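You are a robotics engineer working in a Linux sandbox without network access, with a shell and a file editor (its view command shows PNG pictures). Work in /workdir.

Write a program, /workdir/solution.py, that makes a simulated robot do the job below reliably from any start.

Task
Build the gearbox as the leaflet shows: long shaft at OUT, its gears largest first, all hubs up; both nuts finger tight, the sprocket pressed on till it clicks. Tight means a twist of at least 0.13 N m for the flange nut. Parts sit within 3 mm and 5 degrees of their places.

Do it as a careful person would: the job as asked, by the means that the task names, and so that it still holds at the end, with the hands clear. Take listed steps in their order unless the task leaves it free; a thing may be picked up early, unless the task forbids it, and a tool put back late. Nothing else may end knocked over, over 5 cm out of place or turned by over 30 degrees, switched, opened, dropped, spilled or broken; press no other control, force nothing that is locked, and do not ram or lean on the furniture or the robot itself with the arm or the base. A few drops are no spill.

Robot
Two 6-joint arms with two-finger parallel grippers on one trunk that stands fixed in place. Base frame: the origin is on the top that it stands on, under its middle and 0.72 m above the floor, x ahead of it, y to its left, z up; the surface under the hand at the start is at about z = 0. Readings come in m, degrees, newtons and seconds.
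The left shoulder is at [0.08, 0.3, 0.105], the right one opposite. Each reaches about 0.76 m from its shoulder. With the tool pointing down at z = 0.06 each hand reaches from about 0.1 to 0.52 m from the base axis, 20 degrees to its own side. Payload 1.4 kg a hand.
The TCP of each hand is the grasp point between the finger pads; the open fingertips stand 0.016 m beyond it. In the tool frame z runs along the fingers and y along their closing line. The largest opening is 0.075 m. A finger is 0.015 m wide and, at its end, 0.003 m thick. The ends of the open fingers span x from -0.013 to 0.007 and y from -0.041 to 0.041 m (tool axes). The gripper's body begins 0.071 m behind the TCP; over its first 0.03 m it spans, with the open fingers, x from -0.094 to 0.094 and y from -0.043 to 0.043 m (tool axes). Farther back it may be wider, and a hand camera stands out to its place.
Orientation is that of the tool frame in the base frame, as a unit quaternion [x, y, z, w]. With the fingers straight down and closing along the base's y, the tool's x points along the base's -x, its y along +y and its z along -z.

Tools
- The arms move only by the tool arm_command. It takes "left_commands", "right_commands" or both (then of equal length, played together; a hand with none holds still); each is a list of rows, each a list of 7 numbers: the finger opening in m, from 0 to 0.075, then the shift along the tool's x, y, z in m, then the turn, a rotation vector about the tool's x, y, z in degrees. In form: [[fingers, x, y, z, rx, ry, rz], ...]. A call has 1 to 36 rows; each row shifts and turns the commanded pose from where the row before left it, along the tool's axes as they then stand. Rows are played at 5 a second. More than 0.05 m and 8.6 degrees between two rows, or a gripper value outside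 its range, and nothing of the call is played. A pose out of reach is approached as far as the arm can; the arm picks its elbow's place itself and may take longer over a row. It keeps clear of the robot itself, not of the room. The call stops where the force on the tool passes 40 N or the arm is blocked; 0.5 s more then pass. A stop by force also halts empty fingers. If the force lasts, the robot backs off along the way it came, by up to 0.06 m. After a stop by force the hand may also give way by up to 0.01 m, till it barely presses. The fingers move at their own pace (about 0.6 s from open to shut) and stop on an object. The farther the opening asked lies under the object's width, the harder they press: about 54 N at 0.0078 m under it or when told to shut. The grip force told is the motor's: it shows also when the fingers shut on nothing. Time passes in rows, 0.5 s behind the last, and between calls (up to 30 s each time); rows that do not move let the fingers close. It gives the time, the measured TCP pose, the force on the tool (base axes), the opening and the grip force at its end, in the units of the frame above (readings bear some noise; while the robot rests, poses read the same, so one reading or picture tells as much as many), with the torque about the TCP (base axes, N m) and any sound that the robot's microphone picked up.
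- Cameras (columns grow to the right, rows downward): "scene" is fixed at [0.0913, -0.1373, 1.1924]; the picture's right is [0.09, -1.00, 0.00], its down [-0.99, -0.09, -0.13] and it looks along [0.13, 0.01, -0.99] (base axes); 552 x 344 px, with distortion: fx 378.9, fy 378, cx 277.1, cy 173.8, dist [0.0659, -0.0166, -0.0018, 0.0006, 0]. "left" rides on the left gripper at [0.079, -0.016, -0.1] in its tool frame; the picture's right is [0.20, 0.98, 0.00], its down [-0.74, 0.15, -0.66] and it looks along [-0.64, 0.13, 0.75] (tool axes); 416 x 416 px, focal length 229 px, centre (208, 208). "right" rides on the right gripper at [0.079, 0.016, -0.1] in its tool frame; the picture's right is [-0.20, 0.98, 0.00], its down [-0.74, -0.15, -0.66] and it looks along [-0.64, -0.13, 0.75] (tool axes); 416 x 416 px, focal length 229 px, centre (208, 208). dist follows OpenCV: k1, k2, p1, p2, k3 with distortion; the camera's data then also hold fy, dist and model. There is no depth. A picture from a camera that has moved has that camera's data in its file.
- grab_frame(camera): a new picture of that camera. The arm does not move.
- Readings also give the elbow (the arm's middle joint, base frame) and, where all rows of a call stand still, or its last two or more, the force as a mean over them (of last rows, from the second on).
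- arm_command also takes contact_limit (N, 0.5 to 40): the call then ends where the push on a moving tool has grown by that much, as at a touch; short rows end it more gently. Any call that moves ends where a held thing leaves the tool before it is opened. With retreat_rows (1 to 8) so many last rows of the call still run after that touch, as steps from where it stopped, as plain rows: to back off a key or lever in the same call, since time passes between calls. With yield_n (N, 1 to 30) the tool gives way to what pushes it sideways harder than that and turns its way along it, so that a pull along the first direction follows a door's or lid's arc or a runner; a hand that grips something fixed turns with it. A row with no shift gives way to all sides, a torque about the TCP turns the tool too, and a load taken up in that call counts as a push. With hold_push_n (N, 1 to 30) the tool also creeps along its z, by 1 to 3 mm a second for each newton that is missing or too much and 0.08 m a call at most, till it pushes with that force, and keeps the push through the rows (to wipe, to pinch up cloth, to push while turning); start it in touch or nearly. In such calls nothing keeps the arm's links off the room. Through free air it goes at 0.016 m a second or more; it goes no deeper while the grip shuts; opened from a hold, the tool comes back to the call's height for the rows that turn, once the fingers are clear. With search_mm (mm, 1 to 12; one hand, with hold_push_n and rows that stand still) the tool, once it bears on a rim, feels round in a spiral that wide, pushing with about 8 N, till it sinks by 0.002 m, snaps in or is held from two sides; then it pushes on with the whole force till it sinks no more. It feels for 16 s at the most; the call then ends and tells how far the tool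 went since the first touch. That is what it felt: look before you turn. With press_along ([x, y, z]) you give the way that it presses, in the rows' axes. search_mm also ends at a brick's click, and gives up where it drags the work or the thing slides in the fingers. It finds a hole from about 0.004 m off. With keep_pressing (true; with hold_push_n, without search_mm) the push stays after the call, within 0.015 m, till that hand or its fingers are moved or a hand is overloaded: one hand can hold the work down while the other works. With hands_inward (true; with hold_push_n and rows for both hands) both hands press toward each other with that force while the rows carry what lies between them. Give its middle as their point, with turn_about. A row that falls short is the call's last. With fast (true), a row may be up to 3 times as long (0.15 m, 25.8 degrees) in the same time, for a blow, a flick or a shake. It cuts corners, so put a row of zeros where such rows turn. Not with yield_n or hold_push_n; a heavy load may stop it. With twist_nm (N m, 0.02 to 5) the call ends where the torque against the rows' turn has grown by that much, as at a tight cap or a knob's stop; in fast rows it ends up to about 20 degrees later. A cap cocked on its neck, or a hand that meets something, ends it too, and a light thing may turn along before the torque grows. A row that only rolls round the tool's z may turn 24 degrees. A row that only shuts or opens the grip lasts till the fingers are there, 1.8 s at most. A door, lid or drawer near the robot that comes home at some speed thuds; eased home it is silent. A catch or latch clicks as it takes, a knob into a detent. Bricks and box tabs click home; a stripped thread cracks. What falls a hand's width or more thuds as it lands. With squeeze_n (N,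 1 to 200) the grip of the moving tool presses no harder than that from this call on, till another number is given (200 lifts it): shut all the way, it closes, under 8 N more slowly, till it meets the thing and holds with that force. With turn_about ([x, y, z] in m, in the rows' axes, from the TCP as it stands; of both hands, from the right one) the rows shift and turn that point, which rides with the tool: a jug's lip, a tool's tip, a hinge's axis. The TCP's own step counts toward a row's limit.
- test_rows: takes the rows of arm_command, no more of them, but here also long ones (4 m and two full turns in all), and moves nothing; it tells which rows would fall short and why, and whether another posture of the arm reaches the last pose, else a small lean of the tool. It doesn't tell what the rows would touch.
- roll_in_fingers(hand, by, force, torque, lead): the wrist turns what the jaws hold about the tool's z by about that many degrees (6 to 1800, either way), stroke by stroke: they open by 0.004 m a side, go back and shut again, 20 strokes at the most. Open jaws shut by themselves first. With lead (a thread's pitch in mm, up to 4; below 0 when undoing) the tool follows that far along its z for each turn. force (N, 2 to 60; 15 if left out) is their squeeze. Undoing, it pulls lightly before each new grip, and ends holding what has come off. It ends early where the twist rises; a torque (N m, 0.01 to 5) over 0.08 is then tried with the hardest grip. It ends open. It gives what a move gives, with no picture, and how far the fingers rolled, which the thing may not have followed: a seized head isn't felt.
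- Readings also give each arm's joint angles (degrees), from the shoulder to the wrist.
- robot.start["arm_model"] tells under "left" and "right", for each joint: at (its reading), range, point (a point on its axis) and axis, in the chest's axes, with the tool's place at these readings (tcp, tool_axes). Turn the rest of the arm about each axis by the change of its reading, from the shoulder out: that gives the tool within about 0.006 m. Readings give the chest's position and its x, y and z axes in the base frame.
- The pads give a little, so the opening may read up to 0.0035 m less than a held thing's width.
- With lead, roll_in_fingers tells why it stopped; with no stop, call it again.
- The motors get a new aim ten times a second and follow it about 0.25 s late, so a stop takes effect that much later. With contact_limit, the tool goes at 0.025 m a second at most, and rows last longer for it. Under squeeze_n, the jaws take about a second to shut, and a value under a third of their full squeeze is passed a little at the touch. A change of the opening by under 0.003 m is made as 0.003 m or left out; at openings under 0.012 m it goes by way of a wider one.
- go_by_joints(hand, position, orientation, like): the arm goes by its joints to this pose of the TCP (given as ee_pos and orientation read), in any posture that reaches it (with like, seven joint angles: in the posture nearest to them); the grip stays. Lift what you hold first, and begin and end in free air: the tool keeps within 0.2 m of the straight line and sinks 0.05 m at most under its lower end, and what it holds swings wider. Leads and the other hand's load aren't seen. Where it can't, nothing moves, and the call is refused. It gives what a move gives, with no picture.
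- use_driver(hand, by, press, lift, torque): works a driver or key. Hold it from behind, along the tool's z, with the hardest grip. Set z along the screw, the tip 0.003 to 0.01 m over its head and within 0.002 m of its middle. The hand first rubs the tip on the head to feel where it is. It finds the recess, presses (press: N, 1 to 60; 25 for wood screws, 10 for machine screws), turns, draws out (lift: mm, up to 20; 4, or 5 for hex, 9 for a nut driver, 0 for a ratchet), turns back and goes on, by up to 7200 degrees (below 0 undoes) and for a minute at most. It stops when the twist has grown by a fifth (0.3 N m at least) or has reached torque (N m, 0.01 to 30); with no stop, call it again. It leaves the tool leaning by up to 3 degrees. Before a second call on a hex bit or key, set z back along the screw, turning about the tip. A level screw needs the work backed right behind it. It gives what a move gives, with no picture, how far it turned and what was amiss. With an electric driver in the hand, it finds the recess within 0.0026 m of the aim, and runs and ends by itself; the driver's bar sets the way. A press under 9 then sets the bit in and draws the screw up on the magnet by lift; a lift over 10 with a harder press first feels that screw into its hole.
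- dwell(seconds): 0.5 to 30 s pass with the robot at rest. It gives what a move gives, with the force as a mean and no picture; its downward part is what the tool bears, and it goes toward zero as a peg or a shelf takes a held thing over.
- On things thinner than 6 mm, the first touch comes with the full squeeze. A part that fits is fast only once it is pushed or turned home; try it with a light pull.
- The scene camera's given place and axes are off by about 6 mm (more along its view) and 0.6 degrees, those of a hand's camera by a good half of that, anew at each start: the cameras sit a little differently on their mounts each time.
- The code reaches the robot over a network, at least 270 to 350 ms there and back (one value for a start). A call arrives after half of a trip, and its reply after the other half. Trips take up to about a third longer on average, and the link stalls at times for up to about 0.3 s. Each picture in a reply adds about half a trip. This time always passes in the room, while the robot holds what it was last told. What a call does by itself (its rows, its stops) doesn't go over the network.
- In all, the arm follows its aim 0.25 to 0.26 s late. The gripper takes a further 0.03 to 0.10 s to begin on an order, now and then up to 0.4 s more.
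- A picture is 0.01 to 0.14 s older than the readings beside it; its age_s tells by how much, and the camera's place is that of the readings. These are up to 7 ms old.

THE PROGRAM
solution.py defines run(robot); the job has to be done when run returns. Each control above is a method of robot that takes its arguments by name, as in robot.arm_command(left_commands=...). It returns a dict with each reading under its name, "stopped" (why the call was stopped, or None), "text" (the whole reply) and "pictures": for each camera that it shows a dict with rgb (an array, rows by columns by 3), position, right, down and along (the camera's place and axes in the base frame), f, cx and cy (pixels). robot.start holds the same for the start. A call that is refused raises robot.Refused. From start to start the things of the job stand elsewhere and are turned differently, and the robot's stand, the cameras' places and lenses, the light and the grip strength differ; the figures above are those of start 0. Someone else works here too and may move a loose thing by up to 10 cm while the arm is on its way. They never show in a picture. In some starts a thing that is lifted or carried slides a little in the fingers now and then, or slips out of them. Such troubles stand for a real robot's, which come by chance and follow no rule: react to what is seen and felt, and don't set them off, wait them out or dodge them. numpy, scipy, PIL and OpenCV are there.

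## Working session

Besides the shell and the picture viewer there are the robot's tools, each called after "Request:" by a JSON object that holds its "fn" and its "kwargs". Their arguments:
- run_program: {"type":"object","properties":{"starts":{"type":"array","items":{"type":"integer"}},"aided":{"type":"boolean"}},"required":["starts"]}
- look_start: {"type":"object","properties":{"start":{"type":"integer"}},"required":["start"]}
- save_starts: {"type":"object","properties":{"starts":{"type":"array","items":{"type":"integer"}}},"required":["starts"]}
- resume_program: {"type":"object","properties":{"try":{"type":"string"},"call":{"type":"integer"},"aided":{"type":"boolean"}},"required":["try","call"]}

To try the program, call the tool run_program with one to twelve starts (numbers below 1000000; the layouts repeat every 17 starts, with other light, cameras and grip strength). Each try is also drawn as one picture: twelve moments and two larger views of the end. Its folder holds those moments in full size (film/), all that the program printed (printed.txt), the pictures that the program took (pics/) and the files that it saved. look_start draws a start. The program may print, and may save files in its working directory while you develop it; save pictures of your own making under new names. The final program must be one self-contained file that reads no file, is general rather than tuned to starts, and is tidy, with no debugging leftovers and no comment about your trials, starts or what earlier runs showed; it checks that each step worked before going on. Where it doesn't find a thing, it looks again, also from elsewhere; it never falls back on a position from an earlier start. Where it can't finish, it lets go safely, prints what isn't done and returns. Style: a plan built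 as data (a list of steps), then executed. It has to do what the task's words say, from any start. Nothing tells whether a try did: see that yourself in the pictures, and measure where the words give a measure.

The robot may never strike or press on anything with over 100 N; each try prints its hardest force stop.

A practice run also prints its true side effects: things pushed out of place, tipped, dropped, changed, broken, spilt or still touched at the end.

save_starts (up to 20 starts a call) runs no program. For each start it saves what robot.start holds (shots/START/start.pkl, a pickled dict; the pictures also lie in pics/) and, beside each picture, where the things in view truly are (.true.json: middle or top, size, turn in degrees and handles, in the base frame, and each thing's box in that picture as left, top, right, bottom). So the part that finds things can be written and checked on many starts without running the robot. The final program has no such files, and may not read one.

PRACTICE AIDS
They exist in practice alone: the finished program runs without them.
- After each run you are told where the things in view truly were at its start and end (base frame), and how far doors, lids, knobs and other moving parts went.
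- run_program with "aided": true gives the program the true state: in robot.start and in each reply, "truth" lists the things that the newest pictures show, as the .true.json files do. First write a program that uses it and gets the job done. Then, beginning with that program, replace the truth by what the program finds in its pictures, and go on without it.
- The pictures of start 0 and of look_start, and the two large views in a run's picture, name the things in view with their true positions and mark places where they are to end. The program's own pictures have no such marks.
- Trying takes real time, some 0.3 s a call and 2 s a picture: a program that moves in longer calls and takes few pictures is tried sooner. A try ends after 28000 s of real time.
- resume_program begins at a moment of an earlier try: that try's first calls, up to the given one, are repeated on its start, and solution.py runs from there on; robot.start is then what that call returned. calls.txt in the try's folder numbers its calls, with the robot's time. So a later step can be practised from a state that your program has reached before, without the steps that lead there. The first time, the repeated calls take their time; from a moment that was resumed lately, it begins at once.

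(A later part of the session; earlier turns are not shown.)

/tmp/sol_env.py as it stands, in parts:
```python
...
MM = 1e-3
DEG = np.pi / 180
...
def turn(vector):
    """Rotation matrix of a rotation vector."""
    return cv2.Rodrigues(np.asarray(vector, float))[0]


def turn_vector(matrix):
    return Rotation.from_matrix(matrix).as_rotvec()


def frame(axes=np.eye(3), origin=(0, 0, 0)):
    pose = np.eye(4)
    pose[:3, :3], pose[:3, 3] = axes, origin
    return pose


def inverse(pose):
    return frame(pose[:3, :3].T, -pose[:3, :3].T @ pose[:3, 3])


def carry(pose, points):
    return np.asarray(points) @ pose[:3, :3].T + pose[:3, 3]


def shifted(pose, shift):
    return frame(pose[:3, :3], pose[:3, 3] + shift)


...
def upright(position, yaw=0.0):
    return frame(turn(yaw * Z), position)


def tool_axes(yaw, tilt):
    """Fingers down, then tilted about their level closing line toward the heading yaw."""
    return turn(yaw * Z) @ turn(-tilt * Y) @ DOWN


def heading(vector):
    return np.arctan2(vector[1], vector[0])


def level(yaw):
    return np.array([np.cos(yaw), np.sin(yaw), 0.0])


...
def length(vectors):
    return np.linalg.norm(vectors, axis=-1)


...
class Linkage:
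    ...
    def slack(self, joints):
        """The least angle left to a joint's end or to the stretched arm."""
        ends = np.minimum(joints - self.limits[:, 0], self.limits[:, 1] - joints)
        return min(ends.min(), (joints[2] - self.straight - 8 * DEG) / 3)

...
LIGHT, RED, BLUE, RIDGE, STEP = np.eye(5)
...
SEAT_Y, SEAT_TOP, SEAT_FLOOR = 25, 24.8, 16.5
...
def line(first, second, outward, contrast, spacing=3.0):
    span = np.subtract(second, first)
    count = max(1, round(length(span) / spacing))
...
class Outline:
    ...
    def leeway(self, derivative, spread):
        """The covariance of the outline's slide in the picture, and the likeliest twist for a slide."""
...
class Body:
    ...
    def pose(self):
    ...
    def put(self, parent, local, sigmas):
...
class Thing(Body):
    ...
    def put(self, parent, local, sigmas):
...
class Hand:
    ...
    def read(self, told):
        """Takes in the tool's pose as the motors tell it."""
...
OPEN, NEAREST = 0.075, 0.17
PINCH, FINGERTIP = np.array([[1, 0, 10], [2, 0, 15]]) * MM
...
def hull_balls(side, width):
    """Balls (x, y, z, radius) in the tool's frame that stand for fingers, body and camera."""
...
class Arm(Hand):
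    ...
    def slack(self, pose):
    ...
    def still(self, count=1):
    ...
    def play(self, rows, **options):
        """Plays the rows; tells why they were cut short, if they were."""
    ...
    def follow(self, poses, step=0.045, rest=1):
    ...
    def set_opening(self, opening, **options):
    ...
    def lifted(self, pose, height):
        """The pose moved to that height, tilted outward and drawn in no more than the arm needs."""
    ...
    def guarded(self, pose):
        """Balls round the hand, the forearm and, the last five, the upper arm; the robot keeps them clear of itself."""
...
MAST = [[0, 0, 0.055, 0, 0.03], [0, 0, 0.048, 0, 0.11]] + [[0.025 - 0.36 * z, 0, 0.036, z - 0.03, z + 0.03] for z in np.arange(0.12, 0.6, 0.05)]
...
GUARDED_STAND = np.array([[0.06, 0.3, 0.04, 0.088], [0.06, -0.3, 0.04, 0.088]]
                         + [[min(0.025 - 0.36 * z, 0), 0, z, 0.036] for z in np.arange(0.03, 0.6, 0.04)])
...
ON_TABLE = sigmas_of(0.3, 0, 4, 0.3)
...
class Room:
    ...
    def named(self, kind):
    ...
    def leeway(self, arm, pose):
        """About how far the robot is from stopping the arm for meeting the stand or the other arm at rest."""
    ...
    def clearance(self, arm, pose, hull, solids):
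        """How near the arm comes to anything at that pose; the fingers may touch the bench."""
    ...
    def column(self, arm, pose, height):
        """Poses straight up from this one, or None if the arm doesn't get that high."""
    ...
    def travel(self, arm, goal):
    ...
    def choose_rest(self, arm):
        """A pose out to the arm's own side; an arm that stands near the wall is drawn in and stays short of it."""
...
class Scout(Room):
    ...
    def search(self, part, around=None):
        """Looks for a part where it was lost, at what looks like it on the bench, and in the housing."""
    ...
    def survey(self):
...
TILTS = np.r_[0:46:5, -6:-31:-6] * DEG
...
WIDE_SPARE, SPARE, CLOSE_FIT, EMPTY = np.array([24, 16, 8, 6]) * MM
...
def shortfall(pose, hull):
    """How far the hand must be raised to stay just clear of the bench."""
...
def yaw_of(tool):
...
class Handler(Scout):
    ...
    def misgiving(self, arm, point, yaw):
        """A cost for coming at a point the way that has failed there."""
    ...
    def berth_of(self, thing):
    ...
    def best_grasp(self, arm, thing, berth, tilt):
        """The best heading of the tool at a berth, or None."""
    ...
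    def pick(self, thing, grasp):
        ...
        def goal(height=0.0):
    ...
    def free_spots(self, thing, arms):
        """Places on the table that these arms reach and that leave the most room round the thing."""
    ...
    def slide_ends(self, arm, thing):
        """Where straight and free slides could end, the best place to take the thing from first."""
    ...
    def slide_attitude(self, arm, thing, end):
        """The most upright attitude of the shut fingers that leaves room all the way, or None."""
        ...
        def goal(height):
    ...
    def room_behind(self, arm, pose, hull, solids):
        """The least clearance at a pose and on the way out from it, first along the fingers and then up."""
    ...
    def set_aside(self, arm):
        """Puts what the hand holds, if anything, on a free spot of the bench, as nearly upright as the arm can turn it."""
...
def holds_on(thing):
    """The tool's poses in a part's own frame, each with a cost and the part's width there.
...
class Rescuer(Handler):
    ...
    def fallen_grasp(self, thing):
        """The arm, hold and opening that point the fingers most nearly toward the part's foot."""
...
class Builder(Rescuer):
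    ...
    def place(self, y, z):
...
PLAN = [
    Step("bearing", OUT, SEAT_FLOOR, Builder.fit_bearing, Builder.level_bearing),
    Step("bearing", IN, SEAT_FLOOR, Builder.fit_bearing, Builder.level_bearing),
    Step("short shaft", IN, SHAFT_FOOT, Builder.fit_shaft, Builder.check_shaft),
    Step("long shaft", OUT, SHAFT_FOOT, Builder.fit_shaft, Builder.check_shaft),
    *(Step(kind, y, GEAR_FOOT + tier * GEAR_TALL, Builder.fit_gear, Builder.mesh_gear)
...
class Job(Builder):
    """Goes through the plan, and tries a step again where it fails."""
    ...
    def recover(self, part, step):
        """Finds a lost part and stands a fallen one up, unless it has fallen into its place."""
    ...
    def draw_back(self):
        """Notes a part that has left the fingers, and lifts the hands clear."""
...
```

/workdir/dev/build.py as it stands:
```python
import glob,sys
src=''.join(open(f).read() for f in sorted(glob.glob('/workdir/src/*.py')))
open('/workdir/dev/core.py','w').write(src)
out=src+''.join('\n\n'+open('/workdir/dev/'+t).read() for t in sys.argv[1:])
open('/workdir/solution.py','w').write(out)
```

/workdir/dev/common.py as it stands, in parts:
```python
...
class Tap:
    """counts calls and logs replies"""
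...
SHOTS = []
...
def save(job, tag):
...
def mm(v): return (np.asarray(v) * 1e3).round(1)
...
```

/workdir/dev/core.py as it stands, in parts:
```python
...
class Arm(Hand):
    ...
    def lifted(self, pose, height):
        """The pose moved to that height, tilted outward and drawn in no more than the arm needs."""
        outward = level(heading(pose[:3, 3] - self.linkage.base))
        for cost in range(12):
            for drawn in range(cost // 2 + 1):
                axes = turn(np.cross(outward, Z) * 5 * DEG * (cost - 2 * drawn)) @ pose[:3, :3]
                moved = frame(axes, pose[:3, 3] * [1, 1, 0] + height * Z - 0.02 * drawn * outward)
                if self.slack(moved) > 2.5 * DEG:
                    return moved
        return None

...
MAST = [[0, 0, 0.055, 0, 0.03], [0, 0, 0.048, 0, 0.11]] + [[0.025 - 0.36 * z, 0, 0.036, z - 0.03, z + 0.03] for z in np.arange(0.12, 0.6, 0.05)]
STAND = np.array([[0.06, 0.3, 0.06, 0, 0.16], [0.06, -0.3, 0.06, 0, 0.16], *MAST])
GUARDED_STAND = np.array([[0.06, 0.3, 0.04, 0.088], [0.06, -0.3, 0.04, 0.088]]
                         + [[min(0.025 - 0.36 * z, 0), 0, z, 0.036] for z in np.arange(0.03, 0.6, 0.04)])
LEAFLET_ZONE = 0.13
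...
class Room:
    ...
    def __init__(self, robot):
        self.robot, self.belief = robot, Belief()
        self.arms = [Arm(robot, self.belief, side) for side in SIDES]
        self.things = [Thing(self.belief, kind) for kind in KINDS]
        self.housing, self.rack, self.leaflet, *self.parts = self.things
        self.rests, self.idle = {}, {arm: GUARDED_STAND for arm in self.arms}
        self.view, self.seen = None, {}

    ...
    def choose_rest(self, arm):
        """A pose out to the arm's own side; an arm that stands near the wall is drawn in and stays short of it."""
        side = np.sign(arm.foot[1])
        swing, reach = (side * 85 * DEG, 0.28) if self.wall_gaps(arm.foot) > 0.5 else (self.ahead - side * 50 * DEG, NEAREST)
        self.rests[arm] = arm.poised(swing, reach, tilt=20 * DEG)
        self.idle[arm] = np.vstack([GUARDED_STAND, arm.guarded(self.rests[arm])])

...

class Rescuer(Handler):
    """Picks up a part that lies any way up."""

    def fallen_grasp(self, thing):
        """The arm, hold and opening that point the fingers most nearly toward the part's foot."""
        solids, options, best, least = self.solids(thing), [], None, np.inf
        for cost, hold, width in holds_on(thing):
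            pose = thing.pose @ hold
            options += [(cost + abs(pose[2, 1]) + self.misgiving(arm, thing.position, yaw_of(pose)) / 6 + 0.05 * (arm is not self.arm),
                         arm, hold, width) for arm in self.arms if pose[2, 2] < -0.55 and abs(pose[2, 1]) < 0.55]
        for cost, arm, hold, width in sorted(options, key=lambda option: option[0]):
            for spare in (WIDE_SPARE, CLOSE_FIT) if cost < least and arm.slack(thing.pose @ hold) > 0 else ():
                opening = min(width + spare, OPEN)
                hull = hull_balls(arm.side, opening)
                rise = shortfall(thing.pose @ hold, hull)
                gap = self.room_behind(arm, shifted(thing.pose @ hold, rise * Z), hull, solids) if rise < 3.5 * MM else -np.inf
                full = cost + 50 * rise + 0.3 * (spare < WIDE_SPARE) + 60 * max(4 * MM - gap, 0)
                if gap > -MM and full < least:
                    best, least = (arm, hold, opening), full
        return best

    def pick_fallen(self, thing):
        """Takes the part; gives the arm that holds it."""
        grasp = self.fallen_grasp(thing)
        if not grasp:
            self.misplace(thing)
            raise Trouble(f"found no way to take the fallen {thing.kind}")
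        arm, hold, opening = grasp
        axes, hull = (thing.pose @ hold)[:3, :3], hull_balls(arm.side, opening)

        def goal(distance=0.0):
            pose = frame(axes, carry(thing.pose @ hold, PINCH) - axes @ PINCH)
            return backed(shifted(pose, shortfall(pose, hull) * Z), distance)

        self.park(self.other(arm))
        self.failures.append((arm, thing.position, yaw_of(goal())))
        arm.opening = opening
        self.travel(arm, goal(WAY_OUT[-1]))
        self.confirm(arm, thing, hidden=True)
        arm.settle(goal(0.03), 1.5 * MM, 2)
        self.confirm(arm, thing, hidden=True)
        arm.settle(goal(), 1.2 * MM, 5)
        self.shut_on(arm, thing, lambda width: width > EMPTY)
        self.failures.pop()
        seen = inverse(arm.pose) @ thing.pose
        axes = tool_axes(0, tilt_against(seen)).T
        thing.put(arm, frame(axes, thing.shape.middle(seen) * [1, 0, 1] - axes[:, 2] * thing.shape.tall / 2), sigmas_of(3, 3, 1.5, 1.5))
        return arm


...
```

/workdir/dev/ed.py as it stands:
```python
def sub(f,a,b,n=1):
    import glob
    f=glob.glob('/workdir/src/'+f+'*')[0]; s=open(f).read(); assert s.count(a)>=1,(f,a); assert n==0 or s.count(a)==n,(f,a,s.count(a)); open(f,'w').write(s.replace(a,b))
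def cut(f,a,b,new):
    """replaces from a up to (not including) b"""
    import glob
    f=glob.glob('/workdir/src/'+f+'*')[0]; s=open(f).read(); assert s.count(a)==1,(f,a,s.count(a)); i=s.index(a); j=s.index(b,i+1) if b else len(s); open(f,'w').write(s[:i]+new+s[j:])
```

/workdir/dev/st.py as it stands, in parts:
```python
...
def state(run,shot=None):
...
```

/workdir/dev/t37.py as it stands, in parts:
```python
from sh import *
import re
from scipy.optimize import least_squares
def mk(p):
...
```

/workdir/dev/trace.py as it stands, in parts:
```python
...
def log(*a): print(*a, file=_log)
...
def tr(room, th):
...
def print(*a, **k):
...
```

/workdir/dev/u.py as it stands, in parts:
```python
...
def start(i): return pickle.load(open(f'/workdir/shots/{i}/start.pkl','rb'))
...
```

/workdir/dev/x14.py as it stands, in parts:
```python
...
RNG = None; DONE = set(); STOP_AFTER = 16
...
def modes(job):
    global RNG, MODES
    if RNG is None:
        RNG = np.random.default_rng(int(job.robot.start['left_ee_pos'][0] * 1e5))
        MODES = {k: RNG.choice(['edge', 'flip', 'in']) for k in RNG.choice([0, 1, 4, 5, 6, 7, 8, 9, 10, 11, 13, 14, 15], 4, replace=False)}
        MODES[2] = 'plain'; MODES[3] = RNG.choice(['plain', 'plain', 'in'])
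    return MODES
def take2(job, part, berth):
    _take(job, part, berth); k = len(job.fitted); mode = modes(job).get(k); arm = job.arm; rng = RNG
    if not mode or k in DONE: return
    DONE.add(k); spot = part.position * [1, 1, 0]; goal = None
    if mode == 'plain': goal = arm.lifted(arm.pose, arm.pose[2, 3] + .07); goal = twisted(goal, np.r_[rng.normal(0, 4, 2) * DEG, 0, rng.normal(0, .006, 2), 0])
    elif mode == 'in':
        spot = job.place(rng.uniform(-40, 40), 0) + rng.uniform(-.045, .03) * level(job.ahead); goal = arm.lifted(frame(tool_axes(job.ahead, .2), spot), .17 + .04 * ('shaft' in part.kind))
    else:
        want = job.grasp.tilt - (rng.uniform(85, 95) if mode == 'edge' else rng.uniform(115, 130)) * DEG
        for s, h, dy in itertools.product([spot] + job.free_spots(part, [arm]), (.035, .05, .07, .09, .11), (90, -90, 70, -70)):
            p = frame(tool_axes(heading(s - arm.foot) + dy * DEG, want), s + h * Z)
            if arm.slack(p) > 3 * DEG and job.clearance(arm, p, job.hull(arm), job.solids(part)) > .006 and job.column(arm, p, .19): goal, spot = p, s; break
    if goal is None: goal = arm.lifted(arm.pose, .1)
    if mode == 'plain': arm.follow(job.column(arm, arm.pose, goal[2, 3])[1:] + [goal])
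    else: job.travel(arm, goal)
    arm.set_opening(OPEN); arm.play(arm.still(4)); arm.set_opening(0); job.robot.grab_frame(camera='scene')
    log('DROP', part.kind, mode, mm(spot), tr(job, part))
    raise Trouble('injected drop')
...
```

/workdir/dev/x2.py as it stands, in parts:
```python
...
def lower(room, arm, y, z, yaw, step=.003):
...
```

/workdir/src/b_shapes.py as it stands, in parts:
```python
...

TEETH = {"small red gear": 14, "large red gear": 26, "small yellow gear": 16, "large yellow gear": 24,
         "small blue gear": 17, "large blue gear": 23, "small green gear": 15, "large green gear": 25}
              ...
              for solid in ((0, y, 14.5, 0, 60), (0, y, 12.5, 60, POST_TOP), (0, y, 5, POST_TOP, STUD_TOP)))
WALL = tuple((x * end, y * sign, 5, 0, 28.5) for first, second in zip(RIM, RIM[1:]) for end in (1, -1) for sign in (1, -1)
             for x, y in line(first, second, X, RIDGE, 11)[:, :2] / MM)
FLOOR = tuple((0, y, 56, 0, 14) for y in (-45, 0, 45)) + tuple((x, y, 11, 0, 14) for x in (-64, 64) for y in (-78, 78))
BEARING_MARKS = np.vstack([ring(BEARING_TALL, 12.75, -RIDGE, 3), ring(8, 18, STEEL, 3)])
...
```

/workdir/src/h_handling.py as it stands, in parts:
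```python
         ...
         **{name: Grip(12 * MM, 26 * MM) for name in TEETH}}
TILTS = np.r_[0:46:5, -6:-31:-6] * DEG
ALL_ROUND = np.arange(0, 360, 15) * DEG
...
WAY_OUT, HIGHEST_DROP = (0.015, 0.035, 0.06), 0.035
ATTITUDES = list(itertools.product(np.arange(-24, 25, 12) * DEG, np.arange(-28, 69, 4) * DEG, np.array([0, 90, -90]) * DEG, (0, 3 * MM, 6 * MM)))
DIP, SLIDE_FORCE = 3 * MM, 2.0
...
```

View /workdir/v/b.png

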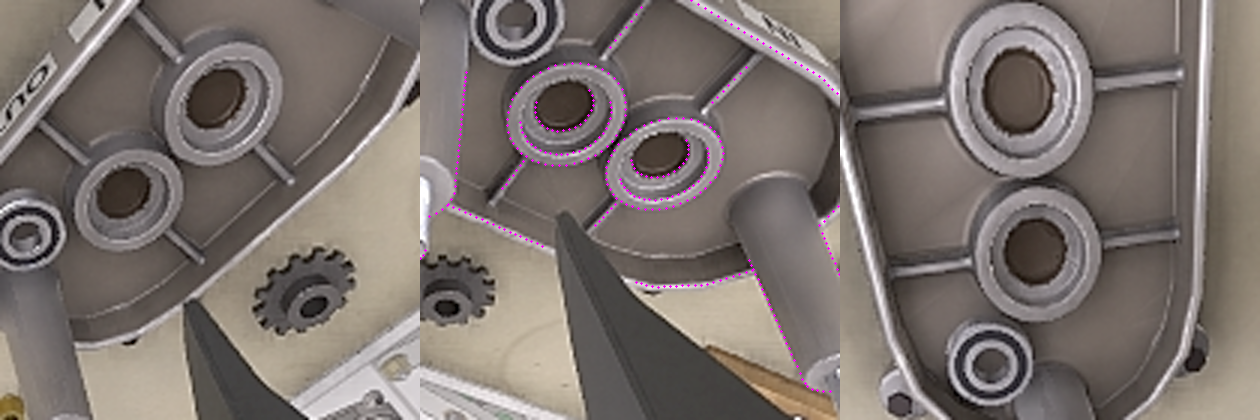

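```bash
cd /workdir; cat > dev/x15.py <<'E'
def run(robot):
    job=Job(robot); out=open('log.txt','w'); shown=0
    for arm in job.arms: job.idle[arm]=GUARDED_STAND
    def test(arm,pose):
        nonlocal shown
        rows=[];cur=arm.told
        for p in [frame(pose[:3,:3],pose[:3,3]+.1*Z+.08*level(heading(pose[:3,3]-[.06,.3,0]))),shifted(pose,.04*level(heading(pose[:3,3]-[.06,.3,0]))),pose]:
            ch=inverse(cur)@p; rows.append([.04,*ch[:3,3].tolist(),*(turn_vector(ch[:3,:3])/DEG).tolist()]); cur=p
        try: r=robot.test_rows(**{arm.side+'_commands':rows}); t=r['text']
        except robot.Refused as e: t='REF '+str(e)
        return t
    arm=job.arms[0]
    for ang in (-30,40):
      for tilt,roll in ((0,0),(-20,0),(-35,0),(-50,0),(0,90),(-20,90),(-35,90),(-50,90)):
        line_=[]
        for r in (.07,.085,.10,.115,.13):
            pt=np.array([.06,.3,.013])+r*level(ang*DEG); ax=tool_axes(heading(pt-arm.foot),tilt*DEG)@turn(roll*DEG*Z); pose=frame(ax,pt-ax@FINGERTIP)
            t=test(arm,pose)
            if shown<3 and r in(.07,.13): print(t[:400],file=out); shown+=1
            code='ok' if 'short' not in t or 'no row' in t.lower() else 'SELF' if 'itself' in t or 'robot' in t else 'no'
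            line_.append(f"{code}(s{arm.slack(pose)/DEG:.0f},g{job.leeway(arm,pose)*1e3:.0f})")
        print(ang,tilt,roll,*line_,file=out)
E
python dev/build.py common.py x15.py
```

```text
(no output)
```

Request:
{"fn": "resume_program", "kwargs": {"try": "025_start46", "call": 0}}

```text
refused: call: 1 to 185 in that try
```

Request:
{"fn": "run_program", "kwargs": {"starts": [46], "aided": true}}

```text
start 46: the program ran to its end; ended at 29 s after 80 calls; force stops 0; side effects: none; picture: runs/026_start46/film.png
truly, at the start (base frame, m): ball bearing middle [0.455, 0.189, 0.006], turned -96.0 degrees; short input shaft middle [0.46, 0.338, 0.059], turned -90.0 degrees; ball bearing middle [0.372, 0.433, 0.006], turned 46.0 degrees; long output shaft middle [0.46, 0.282, 0.07], turned -90.0 degrees; small red-hubbed gear middle [0.192, 0.33, 0.01], turned 171.0 degrees; large red-hubbed gear middle [0.184, -0.213, 0.01], turned 51.0 degrees; small yellow-hubbed gear middle [0.281, 0.465, 0.01], turned 163.0 degrees; large yellow-hubbed gear middle [0.099, 0.042, 0.01], turned 78.0 degrees; large blue-hubbed gear middle [0.193, 0.427, 0.01], turned -172.0 degrees; small blue-hubbed gear middle [0.329, -0.213, 0.01], turned -20.0 degrees; large green-hubbed gear middle [0.344, 0.333, 0.01], turned 100.0 degrees; small green-hubbed gear middle [0.395, -0.108, 0.01], turned -66.0 degrees; bearing bridge middle [0.116, 0.15, 0.006], turned 14.0 degrees; flange nut middle [0.252, 0.159, 0.006], turned -13.0 degrees; flange nut middle [0.247, 0.001, 0.006], turned -20.0 degrees; drive sprocket middle [0.461, -0.224, 0.008], turned -90.0 degrees
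truly, at the end (base frame, m): ball bearing middle [0.455, 0.189, 0.006], turned -96.0 degrees; short input shaft middle [0.46, 0.338, 0.059], turned -90.0 degrees; ball bearing middle [0.372, 0.433, 0.006], turned 46.0 degrees; long output shaft middle [0.46, 0.282, 0.07], turned -90.0 degrees; small red-hubbed gear middle [0.192, 0.33, 0.01], turned 171.0 degrees; large red-hubbed gear middle [0.184, -0.213, 0.01], turned 51.0 degrees; small yellow-hubbed gear middle [0.281, 0.465, 0.01], turned 163.0 degrees; large yellow-hubbed gear middle [0.099, 0.042, 0.01], turned 78.0 degrees; large blue-hubbed gear middle [0.193, 0.427, 0.01], turned -172.0 degrees; small blue-hubbed gear middle [0.329, -0.213, 0.01], turned -20.0 degrees; large green-hubbed gear middle [0.344, 0.333, 0.01], turned 100.0 degrees; small green-hubbed gear middle [0.395, -0.108, 0.01], turned -66.0 degrees; bearing bridge middle [0.116, 0.15, 0.006], turned 14.0 degrees; flange nut middle [0.252, 0.159, 0.006], turned -13.0 degrees; flange nut middle [0.247, 0.001, 0.006], turned -20.0 degrees; drive sprocket middle [0.461, -0.224, 0.008], turned -90.0 degrees
```

```bash
cd /workdir; cat runs/026_start46/log.txt | cut -c1-400
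```

```text
left hand would fall short: row 2, 3 (row 2: the arm would meet the robot's body; short by 0.052 m and 0.0 degrees; no clear posture reaches the last pose from here)
left hand would fall short: row 3 (row 3: the arm would meet the robot's body; short by 0.03 m and 0.0 degrees; no clear posture reaches the last pose from here; it does with the tool turned by [8.0, 13.0, 0.0] degrees about the base axes)
-30 0 0 SELF(s24,g-46) SELF(s26,g-31) SELF(s28,g-16) SELF(s30,g-9) SELF(s32,g-5)
left hand would fall short: row 1, 2, 3 (row 1: joint 4 at its end (1 is at the shoulder); short by 0.011 m and 2.0 degrees; no clear posture reaches the last pose from here)
-30 -20 0 no(s22,g-37) no(s23,g-22) no(s23,g-7) no(s23,g7) no(s23,g22)
-30 -35 0 no(s19,g-32) no(s18,g-17) no(s17,g-2) no(s16,g13) no(s14,g28)
-30 -50 0 no(s13,g-27) no(s12,g-12) no(s10,g3) no(s8,g18) no(s6,g33)
-30 0 90 SELF(s17,g-60) SELF(s20,g-49) SELF(s23,g-38) SELF(s25,g-26) ok(s27,g-14)
-30 -20 90 no(s16,g-39) no(s17,g-26) no(s18,g-13) no(s19,g0) no(s19,g14)
-30 -35 90 no(s13,g-33) no(s13,g-18) no(s12,g-3) no(s12,g12) no(s11,g27)
-30 -50 90 no(s8,g-28) no(s7,g-13) no(s5,g2) no(s4,g17) no(s2,g32)
40 0 0 SELF(s24,g-46) SELF(s26,g-31) SELF(s28,g-16) SELF(s30,g-9) SELF(s32,g-5)
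40 -20 0 no(s22,g-37) no(s23,g-22) no(s23,g-7) no(s23,g7) no(s23,g22)
40 -35 0 no(s19,g-32) no(s18,g-17) no(s17,g-2) no(s16,g13) no(s14,g28)
40 -50 0 no(s13,g-27) no(s12,g-12) no(s10,g3) no(s8,g18) no(s6,g33)
40 0 90 SELF(s17,g-60) SELF(s20,g-49) SELF(s23,g-38) SELF(s25,g-26) ok(s27,g-14)
40 -20 90 no(s16,g-39) no(s17,g-26) no(s18,g-13) no(s19,g0) no(s19,g14)
40 -35 90 no(s13,g-33) no(s13,g-18) no(s12,g-3) no(s12,g12) no(s11,g26)
40 -50 90 no(s8,g-28) no(s7,g-13) no(s5,g2) no(s4,g17) no(s2,g32)
```

```bash
cd /workdir; python - <<'E'
s=open('dev/x15.py').read()
s=s.replace("frame(pose[:3,:3],pose[:3,3]+.1*Z+.08*level(heading(pose[:3,3]-[.06,.3,0]))),shifted(pose,.04*level(heading(pose[:3,3]-[.06,.3,0]))),pose]","frame(pose[:3,:3],[.06,.3,pose[2,3]+.005]+.19*level(heading(pose[:3,3]-[.06,.3,0]))),pose]")
s=s.replace("else 'SELF' if 'itself' in t or 'robot' in t else 'no'","else ('SELF' if 'robot' in t else 'no')+re.search(r'row (\\d):',t)[1]+'_'+re.search(r'short by ([\\d.]+)',t)[1]").replace("def run(robot):","import re\ndef run(robot):").replace("(-30,40)","(-30,)").replace("shown<3","shown<0").replace("(-20,0),","(-10,0),(-20,0),(-28,0),")
open('dev/x15.py','w').write(s)
E
python dev/build.py common.py x15.py
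```

```text
(no output)
```

Request:
{"fn": "resume_program", "kwargs": {"try": "026_start46", "call": 1}}

```text
start 46: the program crashed; ended at 0 s after 0 calls; force stops 0; side effects: none; picture: runs/027_start46/film.png
truly, at the start (base frame, m): ball bearing middle [0.455, 0.189, 0.006], turned -96.0 degrees; short input shaft middle [0.46, 0.338, 0.059], turned -90.0 degrees; ball bearing middle [0.372, 0.433, 0.006], turned 46.0 degrees; long output shaft middle [0.46, 0.282, 0.07], turned -90.0 degrees; small red-hubbed gear middle [0.192, 0.33, 0.01], turned 171.0 degrees; large red-hubbed gear middle [0.184, -0.213, 0.01], turned 51.0 degrees; small yellow-hubbed gear middle [0.281, 0.465, 0.01], turned 163.0 degrees; large yellow-hubbed gear middle [0.099, 0.042, 0.01], turned 78.0 degrees; large blue-hubbed gear middle [0.193, 0.427, 0.01], turned -172.0 degrees; small blue-hubbed gear middle [0.329, -0.213, 0.01], turned -20.0 degrees; large green-hubbed gear middle [0.344, 0.333, 0.01], turned 100.0 degrees; small green-hubbed gear middle [0.395, -0.108, 0.01], turned -66.0 degrees; bearing bridge middle [0.116, 0.15, 0.006], turned 14.0 degrees; flange nut middle [0.252, 0.159, 0.006], turned -13.0 degrees; flange nut middle [0.247, 0.001, 0.006], turned -20.0 degrees; drive sprocket middle [0.461, -0.224, 0.008], turned -90.0 degrees
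truly, at the end (base frame, m): ball bearing middle [0.455, 0.189, 0.006], turned -96.0 degrees; short input shaft middle [0.46, 0.338, 0.059], turned -90.0 degrees; ball bearing middle [0.372, 0.433, 0.006], turned 46.0 degrees; long output shaft middle [0.46, 0.282, 0.07], turned -90.0 degrees; small red-hubbed gear middle [0.192, 0.33, 0.01], turned 171.0 degrees; large red-hubbed gear middle [0.184, -0.213, 0.01], turned 51.0 degrees; small yellow-hubbed gear middle [0.281, 0.465, 0.01], turned 163.0 degrees; large yellow-hubbed gear middle [0.099, 0.042, 0.01], turned 78.0 degrees; large blue-hubbed gear middle [0.193, 0.427, 0.01], turned -172.0 degrees; small blue-hubbed gear middle [0.329, -0.213, 0.01], turned -20.0 degrees; large green-hubbed gear middle [0.344, 0.333, 0.01], turned 100.0 degrees; small green-hubbed gear middle [0.395, -0.108, 0.01], turned -66.0 degrees; bearing bridge middle [0.116, 0.15, 0.006], turned 14.0 degrees; flange nut middle [0.252, 0.159, 0.006], turned -13.0 degrees; flange nut middle [0.247, 0.001, 0.006], turned -20.0 degrees; drive sprocket middle [0.461, -0.224, 0.008], turned -90.0 degrees
Traceback (most recent call last):
  File "solution.py", line 2624, in run
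    job=Job(robot); out=open('log.txt','w'); shown=0
  File "solution.py", line 2479, in __init__
    super().__init__(robot)
    ~~~~~~~~~~~~~~~~^^^^^^^
  File "solution.py", line 1769, in __init__
    super().__init__(robot)
    ~~~~~~~~~~~~~~~~^^^^^^^
  File "solution.py", line 1418, in __init__
    super().__init__(robot)
    ~~~~~~~~~~~~~~~~^^^^^^^
  File "solution.py", line 1240, in __init__
    self.arms = [Arm(robot, self.belief, side) for side in SIDES]
                 ~~~^^^^^^^^^^^^^^^^^^^^^^^^^^
  File "solution.py", line 1092, in __init__
    super().__init__(belief, robot.start, side)
    ~~~~~~~~~~~~~~~~^^^^^^^^^^^^^^^^^^^^^^^^^^^
  File "solution.py", line 1016, in __init__
    picture = start["pictures"][side]
              ~~~~~~~~~~~~~~~~~^^^^^^
KeyError: 'left'
```

```bash
cd /workdir; ls runs | tail -1; cat runs/027*/log.txt | cut -c1-400
```

```text
027_start46cat: 'runs/027*/log.txt': No such file or directory
```

```bash
cd /workdir; ls runs/025_start46/state*; cat dev/rep.sh 2>/dev/null | head -5; sed -i "s#job=Job(robot); out#job=load(robot,'/workdir/runs/025_start46/state_142_4.pkl'); out#" dev/x15.py; python dev/build.py common.py x15.py
```

```text
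runs/025_start46/state_114_3.pkl
runs/025_start46/state_142_4.pkl
runs/025_start46/state_31_0.pkl
runs/025_start46/state_55_1.pkl
runs/025_start46/state_86_2.pkl
#!/bin/bash
# rep.sh run_startN from to
awk -v a=$2 -v b=$3 '$1>=a && $1<=b' runs/$1/replies.txt | grep -v grab_frame | sed "s/'left_//g; s/'right_//g; s/\"left joints allow[^]]*]//; s/\"right joints allow[^]]*]//; s/orientation': [^]]*], //; s/'stopped': None, //; s/arm_command //; s/joint angles': [^]]*],//;s/'//g; s/contact_//; s/mean force: [^]]*],//" | cut -c1-${4:-200}
```

Request:
{"fn": "resume_program", "kwargs": {"try": "025_start46", "call": 142}}

```text
start 46: the program ran to its end; ended at 298 s after 50 calls; force stops 0; side effects: none; picture: runs/028_start46/film.png
truly, at the start (base frame, m): ball bearing middle [0.455, 0.189, 0.006], turned -96.0 degrees; short input shaft middle [0.46, 0.338, 0.059], turned -90.0 degrees; ball bearing middle [0.372, 0.433, 0.006], turned 46.0 degrees; long output shaft middle [0.46, 0.282, 0.07], turned -90.0 degrees; small red-hubbed gear middle [0.192, 0.33, 0.01], turned 171.0 degrees; large red-hubbed gear middle [0.184, -0.213, 0.01], turned 51.0 degrees; small yellow-hubbed gear middle [0.281, 0.465, 0.01], turned 163.0 degrees; large yellow-hubbed gear middle [0.099, 0.042, 0.01], turned 78.0 degrees; large blue-hubbed gear middle [0.193, 0.427, 0.01], turned -172.0 degrees; small blue-hubbed gear middle [0.329, -0.213, 0.01], turned -20.0 degrees; large green-hubbed gear middle [0.344, 0.333, 0.01], turned 100.0 degrees; small green-hubbed gear middle [0.395, -0.108, 0.01], turned -66.0 degrees; bearing bridge middle [0.116, 0.15, 0.006], turned 14.0 degrees; flange nut middle [0.252, 0.159, 0.006], turned -13.0 degrees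; flange nut middle [0.247, 0.001, 0.006], turned -20.0 degrees; drive sprocket middle [0.461, -0.224, 0.008], turned -90.0 degrees
truly, at the end (base frame, m): ball bearing middle [0.345, 0.135, 0.022], turned -148.0 degrees; short input shaft middle [0.345, 0.135, 0.067], turned -165.0 degrees; ball bearing middle [0.345, 0.085, 0.022], turned 53.0 degrees; long output shaft middle [0.345, 0.085, 0.078], turned -120.0 degrees; large red-hubbed gear middle [0.184, -0.213, 0.01], turned 51.0 degrees; small yellow-hubbed gear middle [0.281, 0.465, 0.01], turned 163.0 degrees; large yellow-hubbed gear middle [0.099, 0.042, 0.01], turned 78.0 degrees; large blue-hubbed gear middle [0.193, 0.427, 0.01], turned -172.0 degrees; small blue-hubbed gear middle [0.329, -0.213, 0.01], turned -20.0 degrees; small green-hubbed gear middle [0.395, -0.108, 0.01], turned -66.0 degrees; bearing bridge middle [0.116, 0.15, 0.006], turned 14.0 degrees; flange nut middle [0.252, 0.159, 0.006], turned -13.0 degrees; flange nut middle [0.247, 0.001, 0.006], turned -20.0 degrees; drive sprocket middle [0.461, -0.224, 0.008], turned -90.0 degrees; leaflet middle [0.635, 0.13, 0.133], turned -93.0 degrees; clogged filter element middle [0.315, -0.855, 0.038], turned -90.0 degrees
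```

```bash
cd /workdir; cat runs/028*/log.txt | cut -c1-400
```

```text
-30 0 0 SELF2_0.086(s23,g-46) SELF2_0.073(s26,g-31) SELF2_0.056(s28,g-16) SELF2_0.043(s30,g-9) SELF2_0.029(s31,g-5)
-30 -10 0 SELF2_0.066(s23,g-42) SELF2_0.051(s24,g-27) SELF2_0.036(s26,g-12) SELF2_0.021(s26,g3) SELF2_0.006(s27,g18)
-30 -20 0 SELF2_0.043(s22,g-37) SELF2_0.028(s22,g-22) SELF2_0.013(s22,g-7) ok(s22,g7) ok(s22,g22)
-30 -28 0 SELF2_0.026(s20,g-34) SELF2_0.011(s20,g-19) ok(s19,g-4) ok(s19,g11) ok(s18,g26)
-30 -35 0 SELF2_0.014(s18,g-32) ok(s17,g-17) ok(s16,g-2) ok(s15,g13) ok(s14,g28)
-30 -50 0 no1_0.121(s13,g-27) no1_0.121(s11,g-12) no1_0.121(s9,g3) no1_0.121(s7,g18) no1_0.121(s5,g33)
-30 0 90 SELF2_0.034(s16,g-60) SELF2_0.019(s19,g-49) SELF2_0.004(s22,g-38) ok(s25,g-26) ok(s27,g-14)
-30 -20 90 SELF2_0.014(s15,g-39) ok(s17,g-26) ok(s17,g-13) ok(s18,g0) ok(s18,g14)
-30 -35 90 SELF2_0.003(s12,g-33) ok(s12,g-18) ok(s12,g-3) ok(s11,g12) ok(s10,g27)
-30 -50 90 no1_0.113(s7,g-28) no1_0.113(s6,g-13) no1_0.113(s5,g2) no1_0.113(s3,g17) no1_0.113(s2,g32)
```

```bash
cd /workdir/dev; python - <<'E'
from ed import *
sub('f_room','''GUARDED_STAND = np.array([[0.06, 0.3, 0.04, 0.088], [0.06, -0.3, 0.04, 0.088]]
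                         + [[min(0.025 - 0.36 * z, 0), 0, z, 0.036] for z in np.arange(0.03, 0.6, 0.04)])''',
'''GUARDED_MAST = np.array([[min(0.025 - 0.36 * z, 0), 0, z, 0.036] for z in np.arange(0.03, 0.6, 0.04)])''')
sub('f_room','{arm: GUARDED_STAND for arm in self.arms}','{arm: np.vstack([GUARDED_MAST, [*arm.foot[:2], 0.04, 0.088]]) for arm in self.arms}')
sub('f_room','np.vstack([GUARDED_STAND, arm.guarded(self.rests[arm])])','np.vstack([self.idle[arm], arm.guarded(self.rests[arm])])')
sub('h_handling','np.r_[0:46:5, -6:-31:-6]','np.r_[0:46:5, -6:-43:-6]')
sub('h_handling','np.arange(-28, 69, 4)','np.arange(-40, 69, 4)')
E
cat > t39.py <<'E'
from st import *
job=state('025_start46'); print(job.arms[0].foot)
for a in job.arms: job.idle[a]=np.vstack([GUARDED_MAST, [*a.foot[:2], 0.04, 0.088]]); job.choose_rest(a)
th=job.named('small red gear')
for xy in ((133,260),(140,300),(130,340),(150,300),(100,225),(60,215)):
    th.put(None,upright([xy[0]*MM,xy[1]*MM,0]),ON_TABLE); b=job.berth_of(th); arm=job.arm
    G=[(round(t/DEG),job.best_grasp(arm,th,b,t)) for t in TILTS]
    ends=job.slide_ends(arm,th)[:4]
    print(xy,round(length(np.array(xy)-[60,300])),[(t,round(g.yaw/DEG),round(g.cost,1)) for t,g in G if g],[a and (np.array(a)/[DEG,DEG,DEG,MM]).round() for a in (job.slide_attitude(arm,th,e) for e in ends)])
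E
python t39.py
```

```text
[0.06 0.3  0.  ]
(133, 260) 83 [] [None, None, None, None]
(140, 300) 80 [] [None, None, None, None]
(130, 340) 81 [] [None, None, None, None]
(150, 300) 90 [(-36, 0, np.float64(4.0))] [array([  0., -36.,   0.,   0.]), array([  0., -36.,   0.,   0.]), array([  0., -36.,   0.,   0.]), array([  0., -36.,   0.,   0.])]
(100, 225) 85 [(-36, 300, np.float64(5.6))] [None, None, None, None]
(60, 215) 85 [(-36, 270, np.float64(5.9))] [None, None, None, None]
```

```bash
cd /workdir/dev; python - <<'E'
from ed import *
sub('e_arm','''        """The pose moved to that height, tilted outward and drawn in no more than the arm needs."""
        outward = level(heading(pose[:3, 3] - self.linkage.base))
''','''        """The pose moved to that height, tilted outward and drawn in no more than the arm needs; it sheers off from the arm's foot."""
        outward = level(heading(pose[:3, 3] - self.foot))
        sheer = max(min(height - pose[2, 3] - 0.02, 0.125 - (pose[:3, 3] - self.foot) @ outward), 0)
''')
sub('e_arm','height * Z - 0.02 * drawn * outward)','height * Z + (sheer - 0.02 * drawn) * outward)')
sub('f_room','[[0.06, 0.3, 0.06, 0, 0.16], [0.06, -0.3, 0.06, 0, 0.16], *MAST]','[[0.06, 0.3, 0.054, 0, 0.16], [0.06, -0.3, 0.054, 0, 0.16], *MAST]')
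E
sed -i 's/(60,215))/(60,215),(130,300),(120,280))/' t39.py; python t39.py | sed 's/np.float64//g; s/array//g' | cut -c1-250
```

```text
[0.06 0.3  0.  ]
(133, 260) 83 [(-18, 30, (4.5)), (-24, 15, (5.9)), (-30, 15, (3.9)), (-36, 0, (3.0)), (-42, 0, (3.4))] [([  0., -12.,  90.,   0.]), ([  0., -12.,  90.,   0.]), ([  0., -12.,  90.,   0.]), ([  0., -12.,  90.,   0.])]
(140, 300) 80 [(-18, 60, (6.0)), (-30, 45, (5.2)), (-36, 30, (3.8)), (-42, 0, (2.7))] [([  0., -16.,  90.,   0.]), ([  0., -16.,  90.,   0.]), ([  0., -16.,  90.,   0.]), ([  0., -16.,  90.,   0.])]
(130, 340) 81 [(-18, 90, (5.7)), (-30, 75, (5.0)), (-36, 60, (3.7)), (-42, 0, (3.9))] [([  0., -16.,  90.,   0.]), ([  0., -16.,  90.,   0.]), ([  0., -16.,  90.,   0.]), ([  0., -16.,  90.,   0.])]
(150, 300) 90 [(-6, 45, (4.8)), (-12, 60, (3.7)), (-18, 60, (2.6)), (-24, 45, (3.3)), (-30, 45, (2.7)), (-36, 15, (2.5)), (-42, 0, (2.7))] [([ 0., -8., 90.,  0.]), ([ 0., -8., 90.,  0.]), ([ 0., -8., 90.,  0.]), ([ 0., -8., 90.,  0.])]
(100, 225) 85 [(-6, 345, (5.2)), (-18, 0, (4.0)), (-24, 345, (4.5)), (-30, 345, (3.7)), (-36, 315, (3.2)), (-42, 285, (4.5))] [([  0., -12.,  90.,   0.]), ([  0., -12.,  90.,   0.]), ([  0., -12.,  90.,   0.]), ([  0., -12.,  90.,   0.])]
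(60, 215) 85 [(-12, 330, (5.6)), (-18, 330, (3.9)), (-24, 315, (4.9)), (-30, 315, (3.6)), (-36, 285, (2.9)), (-42, 285, (4.5))] [([  0., -12.,  90.,   0.]), ([  0., -12.,  90.,   0.]), ([  0., -12.,  90.,   0.]), ([  0., -12.,  90.,   0.])]
(130, 300) 70 [(-42, 0, (4.0))] [([  0., -20.,  90.,   0.]), ([  0., -20.,  90.,   0.]), ([  0., -20.,  90.,   0.]), ([  0., -20.,  90.,   0.])]
(120, 280) 63 [(-42, 345, (6.2))] [([  0., -24.,  90.,   0.]), ([  0., -24.,  90.,   0.]), ([  0., -24.,  90.,   0.]), ([  0., -24.,  90.,   0.])]
```

```bash
cd /workdir/dev; python - <<'E'
from ed import *
sub('f_room','[[0.06, 0.3, 0.054, 0, 0.16], [0.06, -0.3, 0.054, 0, 0.16], *MAST]','[[0.06, 0.3, 0.058, 0, 0.17], [0.06, -0.3, 0.058, 0, 0.17], *MAST]')
sub('b_shapes','''FLOOR = tuple((0, y, 56, 0, 14) for y in (-45, 0, 45)) + tuple((x, y, 11, 0, 14) for x in (-64, 64) for y in (-78, 78))''',
'''FLOOR = tuple((0, y, 56, 0, 11.5) for y in (-45, 0, 45)) + tuple((x, y, 11, 0, 14) for x in (-64, 64) for y in (-78, 78))
SEATS_AND_RIBS = np.array([(x, y, *((23, 0, SEAT_TOP) if x == 0 else (2.5, 0, 18))) for y in (SEAT_Y, -SEAT_Y)
                           for x in (0, *range(27, 55, 5), *range(-27, -55, -5))]) * MM''')
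sub('b_shapes','(x * end, y * sign, 5, 0, 28.5)','(x * end, y * sign, 4, 0, 28.5)')
sub('b_shapes','line(first, second, X, RIDGE, 11)','line(first, second, X, RIDGE, 8)')
cut('h_rescue','    def fallen_grasp','    def pick_fallen','''    def fallen_grasp(self, thing):
        """The arm, hold and opening that point the fingers most nearly toward the part's foot; in a tight spot they may brush past."""
        solids = np.vstack([self.solids(thing), np.c_[carry(self.housing.pose, SEATS_AND_RIBS[:, :3] * [1, 1, 0])[:, :2], SEATS_AND_RIBS[:, 2:]]])
        options, best, least = [], None, np.inf
        for cost, hold, width in holds_on(thing):
            pose = thing.pose @ hold
            options += [(cost + abs(pose[2, 1]) + self.misgiving(arm, thing.position, yaw_of(pose)) / 6 + 0.05 * (arm is not self.arm),
                         arm, pose, width) for arm in self.arms if pose[2, 2] < -0.55 and abs(pose[2, 1]) < 0.55]
        for cost, arm, pose, width in sorted(options, key=lambda option: option[0]):
            for spare, lift in itertools.product((WIDE_SPARE, CLOSE_FIT, 5 * MM), (0, 2.5 * MM)) if cost < least and arm.slack(pose) > 0 else ():
                opening = min(width + spare, OPEN)
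                hull = hull_balls(arm.side, opening)
                rise = max(shortfall(pose, hull), lift)
                raised, price = shifted(pose, rise * Z), cost + 50 * rise + 20 * (WIDE_SPARE - spare)
                if rise < 3.5 * MM and price + squeeze_cost(self.clearance(arm, raised, hull, solids)) < least:
                    price += squeeze_cost(self.room_behind(arm, raised, hull, solids))
                    if price < least:
                        best, least = (arm, inverse(thing.pose) @ raised, opening), price
        return best

''')
sub('h_rescue','''class Rescuer(Handler):''','''def squeeze_cost(gap):
    return 60 * max(4 * MM - gap, 0) + 250 * max(-gap, 0) if gap > -4 * MM else np.inf


class Rescuer(Handler):''')
E
python t39.py | sed 's/np.float64//g; s/array//g' | cut -c1-100 | head -4
cat > t38.py <<'E'
from st import *
import time
job=state('025_start50',30); th=[t for t in job.parts if t.kind=='bearing' and length(t.position-job.housing.position)<.1 or t.kind=='bearing' and not t.known][0]
for x,y in ((-23.7,-63.9),(23.7,-63.9),(-23.7,63.9),(23.7,63.9),(-38,0),(38,0),(-36,-50),(36,50),(-30,-70)):
    th.put(None,job.housing.pose@upright(np.array([x,y,11.5])*MM),ON_TABLE); t=time.time()
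    g=job.fallen_grasp(th)
    if not g: print(x,y,None); continue
    arm,hold,op=g; p=th.pose@hold
    sol=np.vstack([job.solids(th), np.c_[carry(job.housing.pose, SEATS_AND_RIBS[:, :3] * [1, 1, 0])[:, :2], SEATS_AND_RIBS[:, 2:]]])
    print(x,y,arm.side,round(yaw_of(p)/DEG),round(np.arctan2(p[2,0],-p[2,2])/DEG),mm(op),mm(job.room_behind(arm,p,hull_balls(arm.side,op),sol)),round(time.time()-t,1))
E
python t38.py
```

```text
[0.06 0.3  0.  ]
(133, 260) 83 [(-30, 15, (5.4)), (-36, 0, (3.9)), (-42, 0, (4.2))] [([  0., -16.,  90.,   0.]), ([  
(140, 300) 80 [(-36, 30, (5.1)), (-42, 0, (2.9))] [([  0., -16.,  90.,   0.]), ([  0., -16.,  90.,  
(130, 340) 81 [(-36, 60, (4.9)), (-42, 15, (4.0))] [([  0., -16.,  90.,   0.]), ([  0., -16.,  90., 
-23.7 -63.9 right 88 4 40.0 -0.1 4.2
23.7 -63.9 right 88 4 40.0 -0.1 3.8
-23.7 63.9 right -92 4 40.0 -0.1 5.5
23.7 63.9 right -92 4 40.0 -0.1 6.5
-38 0 right -2 0 59.0 0.5 2.9
38 0 right -2 0 59.0 1.0 4.0
-36 -50 right 73 0 59.0 -0.6 6.0
36 50 right -107 4 59.0 -1.5 5.9
-30 -70 right -257 4 59.0 0.3 3.7
```

```bash
cd /workdir; cat > dev/x16.py <<'E'
# ---- drop tests: flipped parts on the bench
def inject(job, part, rng, pitch):
    for tilt, arm in itertools.product(np.array([45, -36, 40, -30, 30, -24, 15]) * DEG, job.arms):
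        g = job.best_grasp(arm, part, job.berth_of(part), tilt)
        if not g or g.cost > 5: continue
        want = tilt - np.sign(tilt) * pitch; goal = None
        hull = hull_balls(arm.side, OPEN); sol = job.solids(part); spots = job.free_spots(part, [arm])[:8]
        for h, s, dy in itertools.product((.06, .08, .1, .12, .14, .16, .19), spots, (0, 90, -90, 70, -70, 45, -45, 20, -20)):
            p = frame(tool_axes(heading(s - arm.foot) + dy * DEG, want), s + h * Z)
            if arm.slack(p) > 3 * DEG and job.clearance(arm, p, hull, sol) > .012 and job.column(arm, p, .22): goal = p; break
        if goal is None: continue
        job.pick(part, g); job.travel(arm, goal); arm.set_opening(OPEN); arm.play(arm.still(4)); arm.set_opening(0); job.robot.grab_frame(camera='scene')
        log('DROP', part.kind, round(pitch / DEG), mm(goal[:3, 3]), tr(job, part)); return True
    log('NODROP', part.kind)
def run(robot):
    robot = Tap(robot); job = Job(robot); rng = np.random.default_rng(int(robot.start['left_ee_pos'][0] * 1e5))
    try:
        job.survey()
        parts = [p for p in job.parts if p.known and 'shaft' not in p.kind]; rng.shuffle(parts); count = 0
        for part in parts:
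            if count >= 7: break
            save(job, str(count)); log('==', part.kind, job.arm.reply['t'], 'call', robot.n)
            try:
                if not inject(job, part, rng, (90 if part.kind == 'bearing' else rng.uniform(115, 150)) * DEG): continue
            except Trouble as e: log('PRINT inject', e)
            count += 1; n0 = robot.n; ok = False
            for attempt in range(5):
                try:
                    job.draw_back()
                    for arm in job.arms: job.set_aside(arm)
                    job.recover(part, PLAN[0]); ok = True; break
                except Trouble as e: log('PRINT', e)
                except Lost as e: log('PRINT', e); break
            job.draw_back(); robot.grab_frame(camera='scene')
            log('RESULT', part.kind, ok, 'calls', robot.n - n0, mm(part.position), tr(job, part))
    finally: pickle.dump(SHOTS, open('shots.pkl', 'wb'))
E
python - <<'E'
s=open('/workdir/dev/x14.py').read()
s=s.replace("""MODES = {k: RNG.choice(['edge', 'flip', 'in']) for k in RNG.choice([0, 1, 4, 5, 6, 7, 8, 9, 10, 11, 13, 14, 15], 4, replace=False)}
        MODES[2] = 'plain'; MODES[3] = RNG.choice(['plain', 'plain', 'in'])""","""MODES = {k: 'in' for k in RNG.choice([0, 1, 4, 5, 6, 7, 8, 9, 10, 11, 13, 14, 15], 6, replace=False)}
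        MODES[2] = RNG.choice(['plain', 'plain', 'in']); MODES[3] = RNG.choice(['plain', 'plain', 'in'])""")
s=s.replace("spot = job.place(rng.uniform(-40, 40), 0) + rng.uniform(-.045, .03) * level(job.ahead)","spot = job.place(rng.uniform(-70, 70), 0) + rng.uniform(-.06, .02) * level(job.ahead)")
s=s.replace("arm.set_opening(OPEN); arm.play(arm.still(4)); arm.set_opening(0)","arm.set_opening(OPEN); arm.play(arm.still(4)); arm.follow([arm.lifted(arm.pose, max(arm.pose[2, 3], .17))]); arm.set_opening(0)")
open('/workdir/dev/x14.py','w').write(s)
E
python dev/build.py common.py trace.py x16.py
```

```text
(no output)
```

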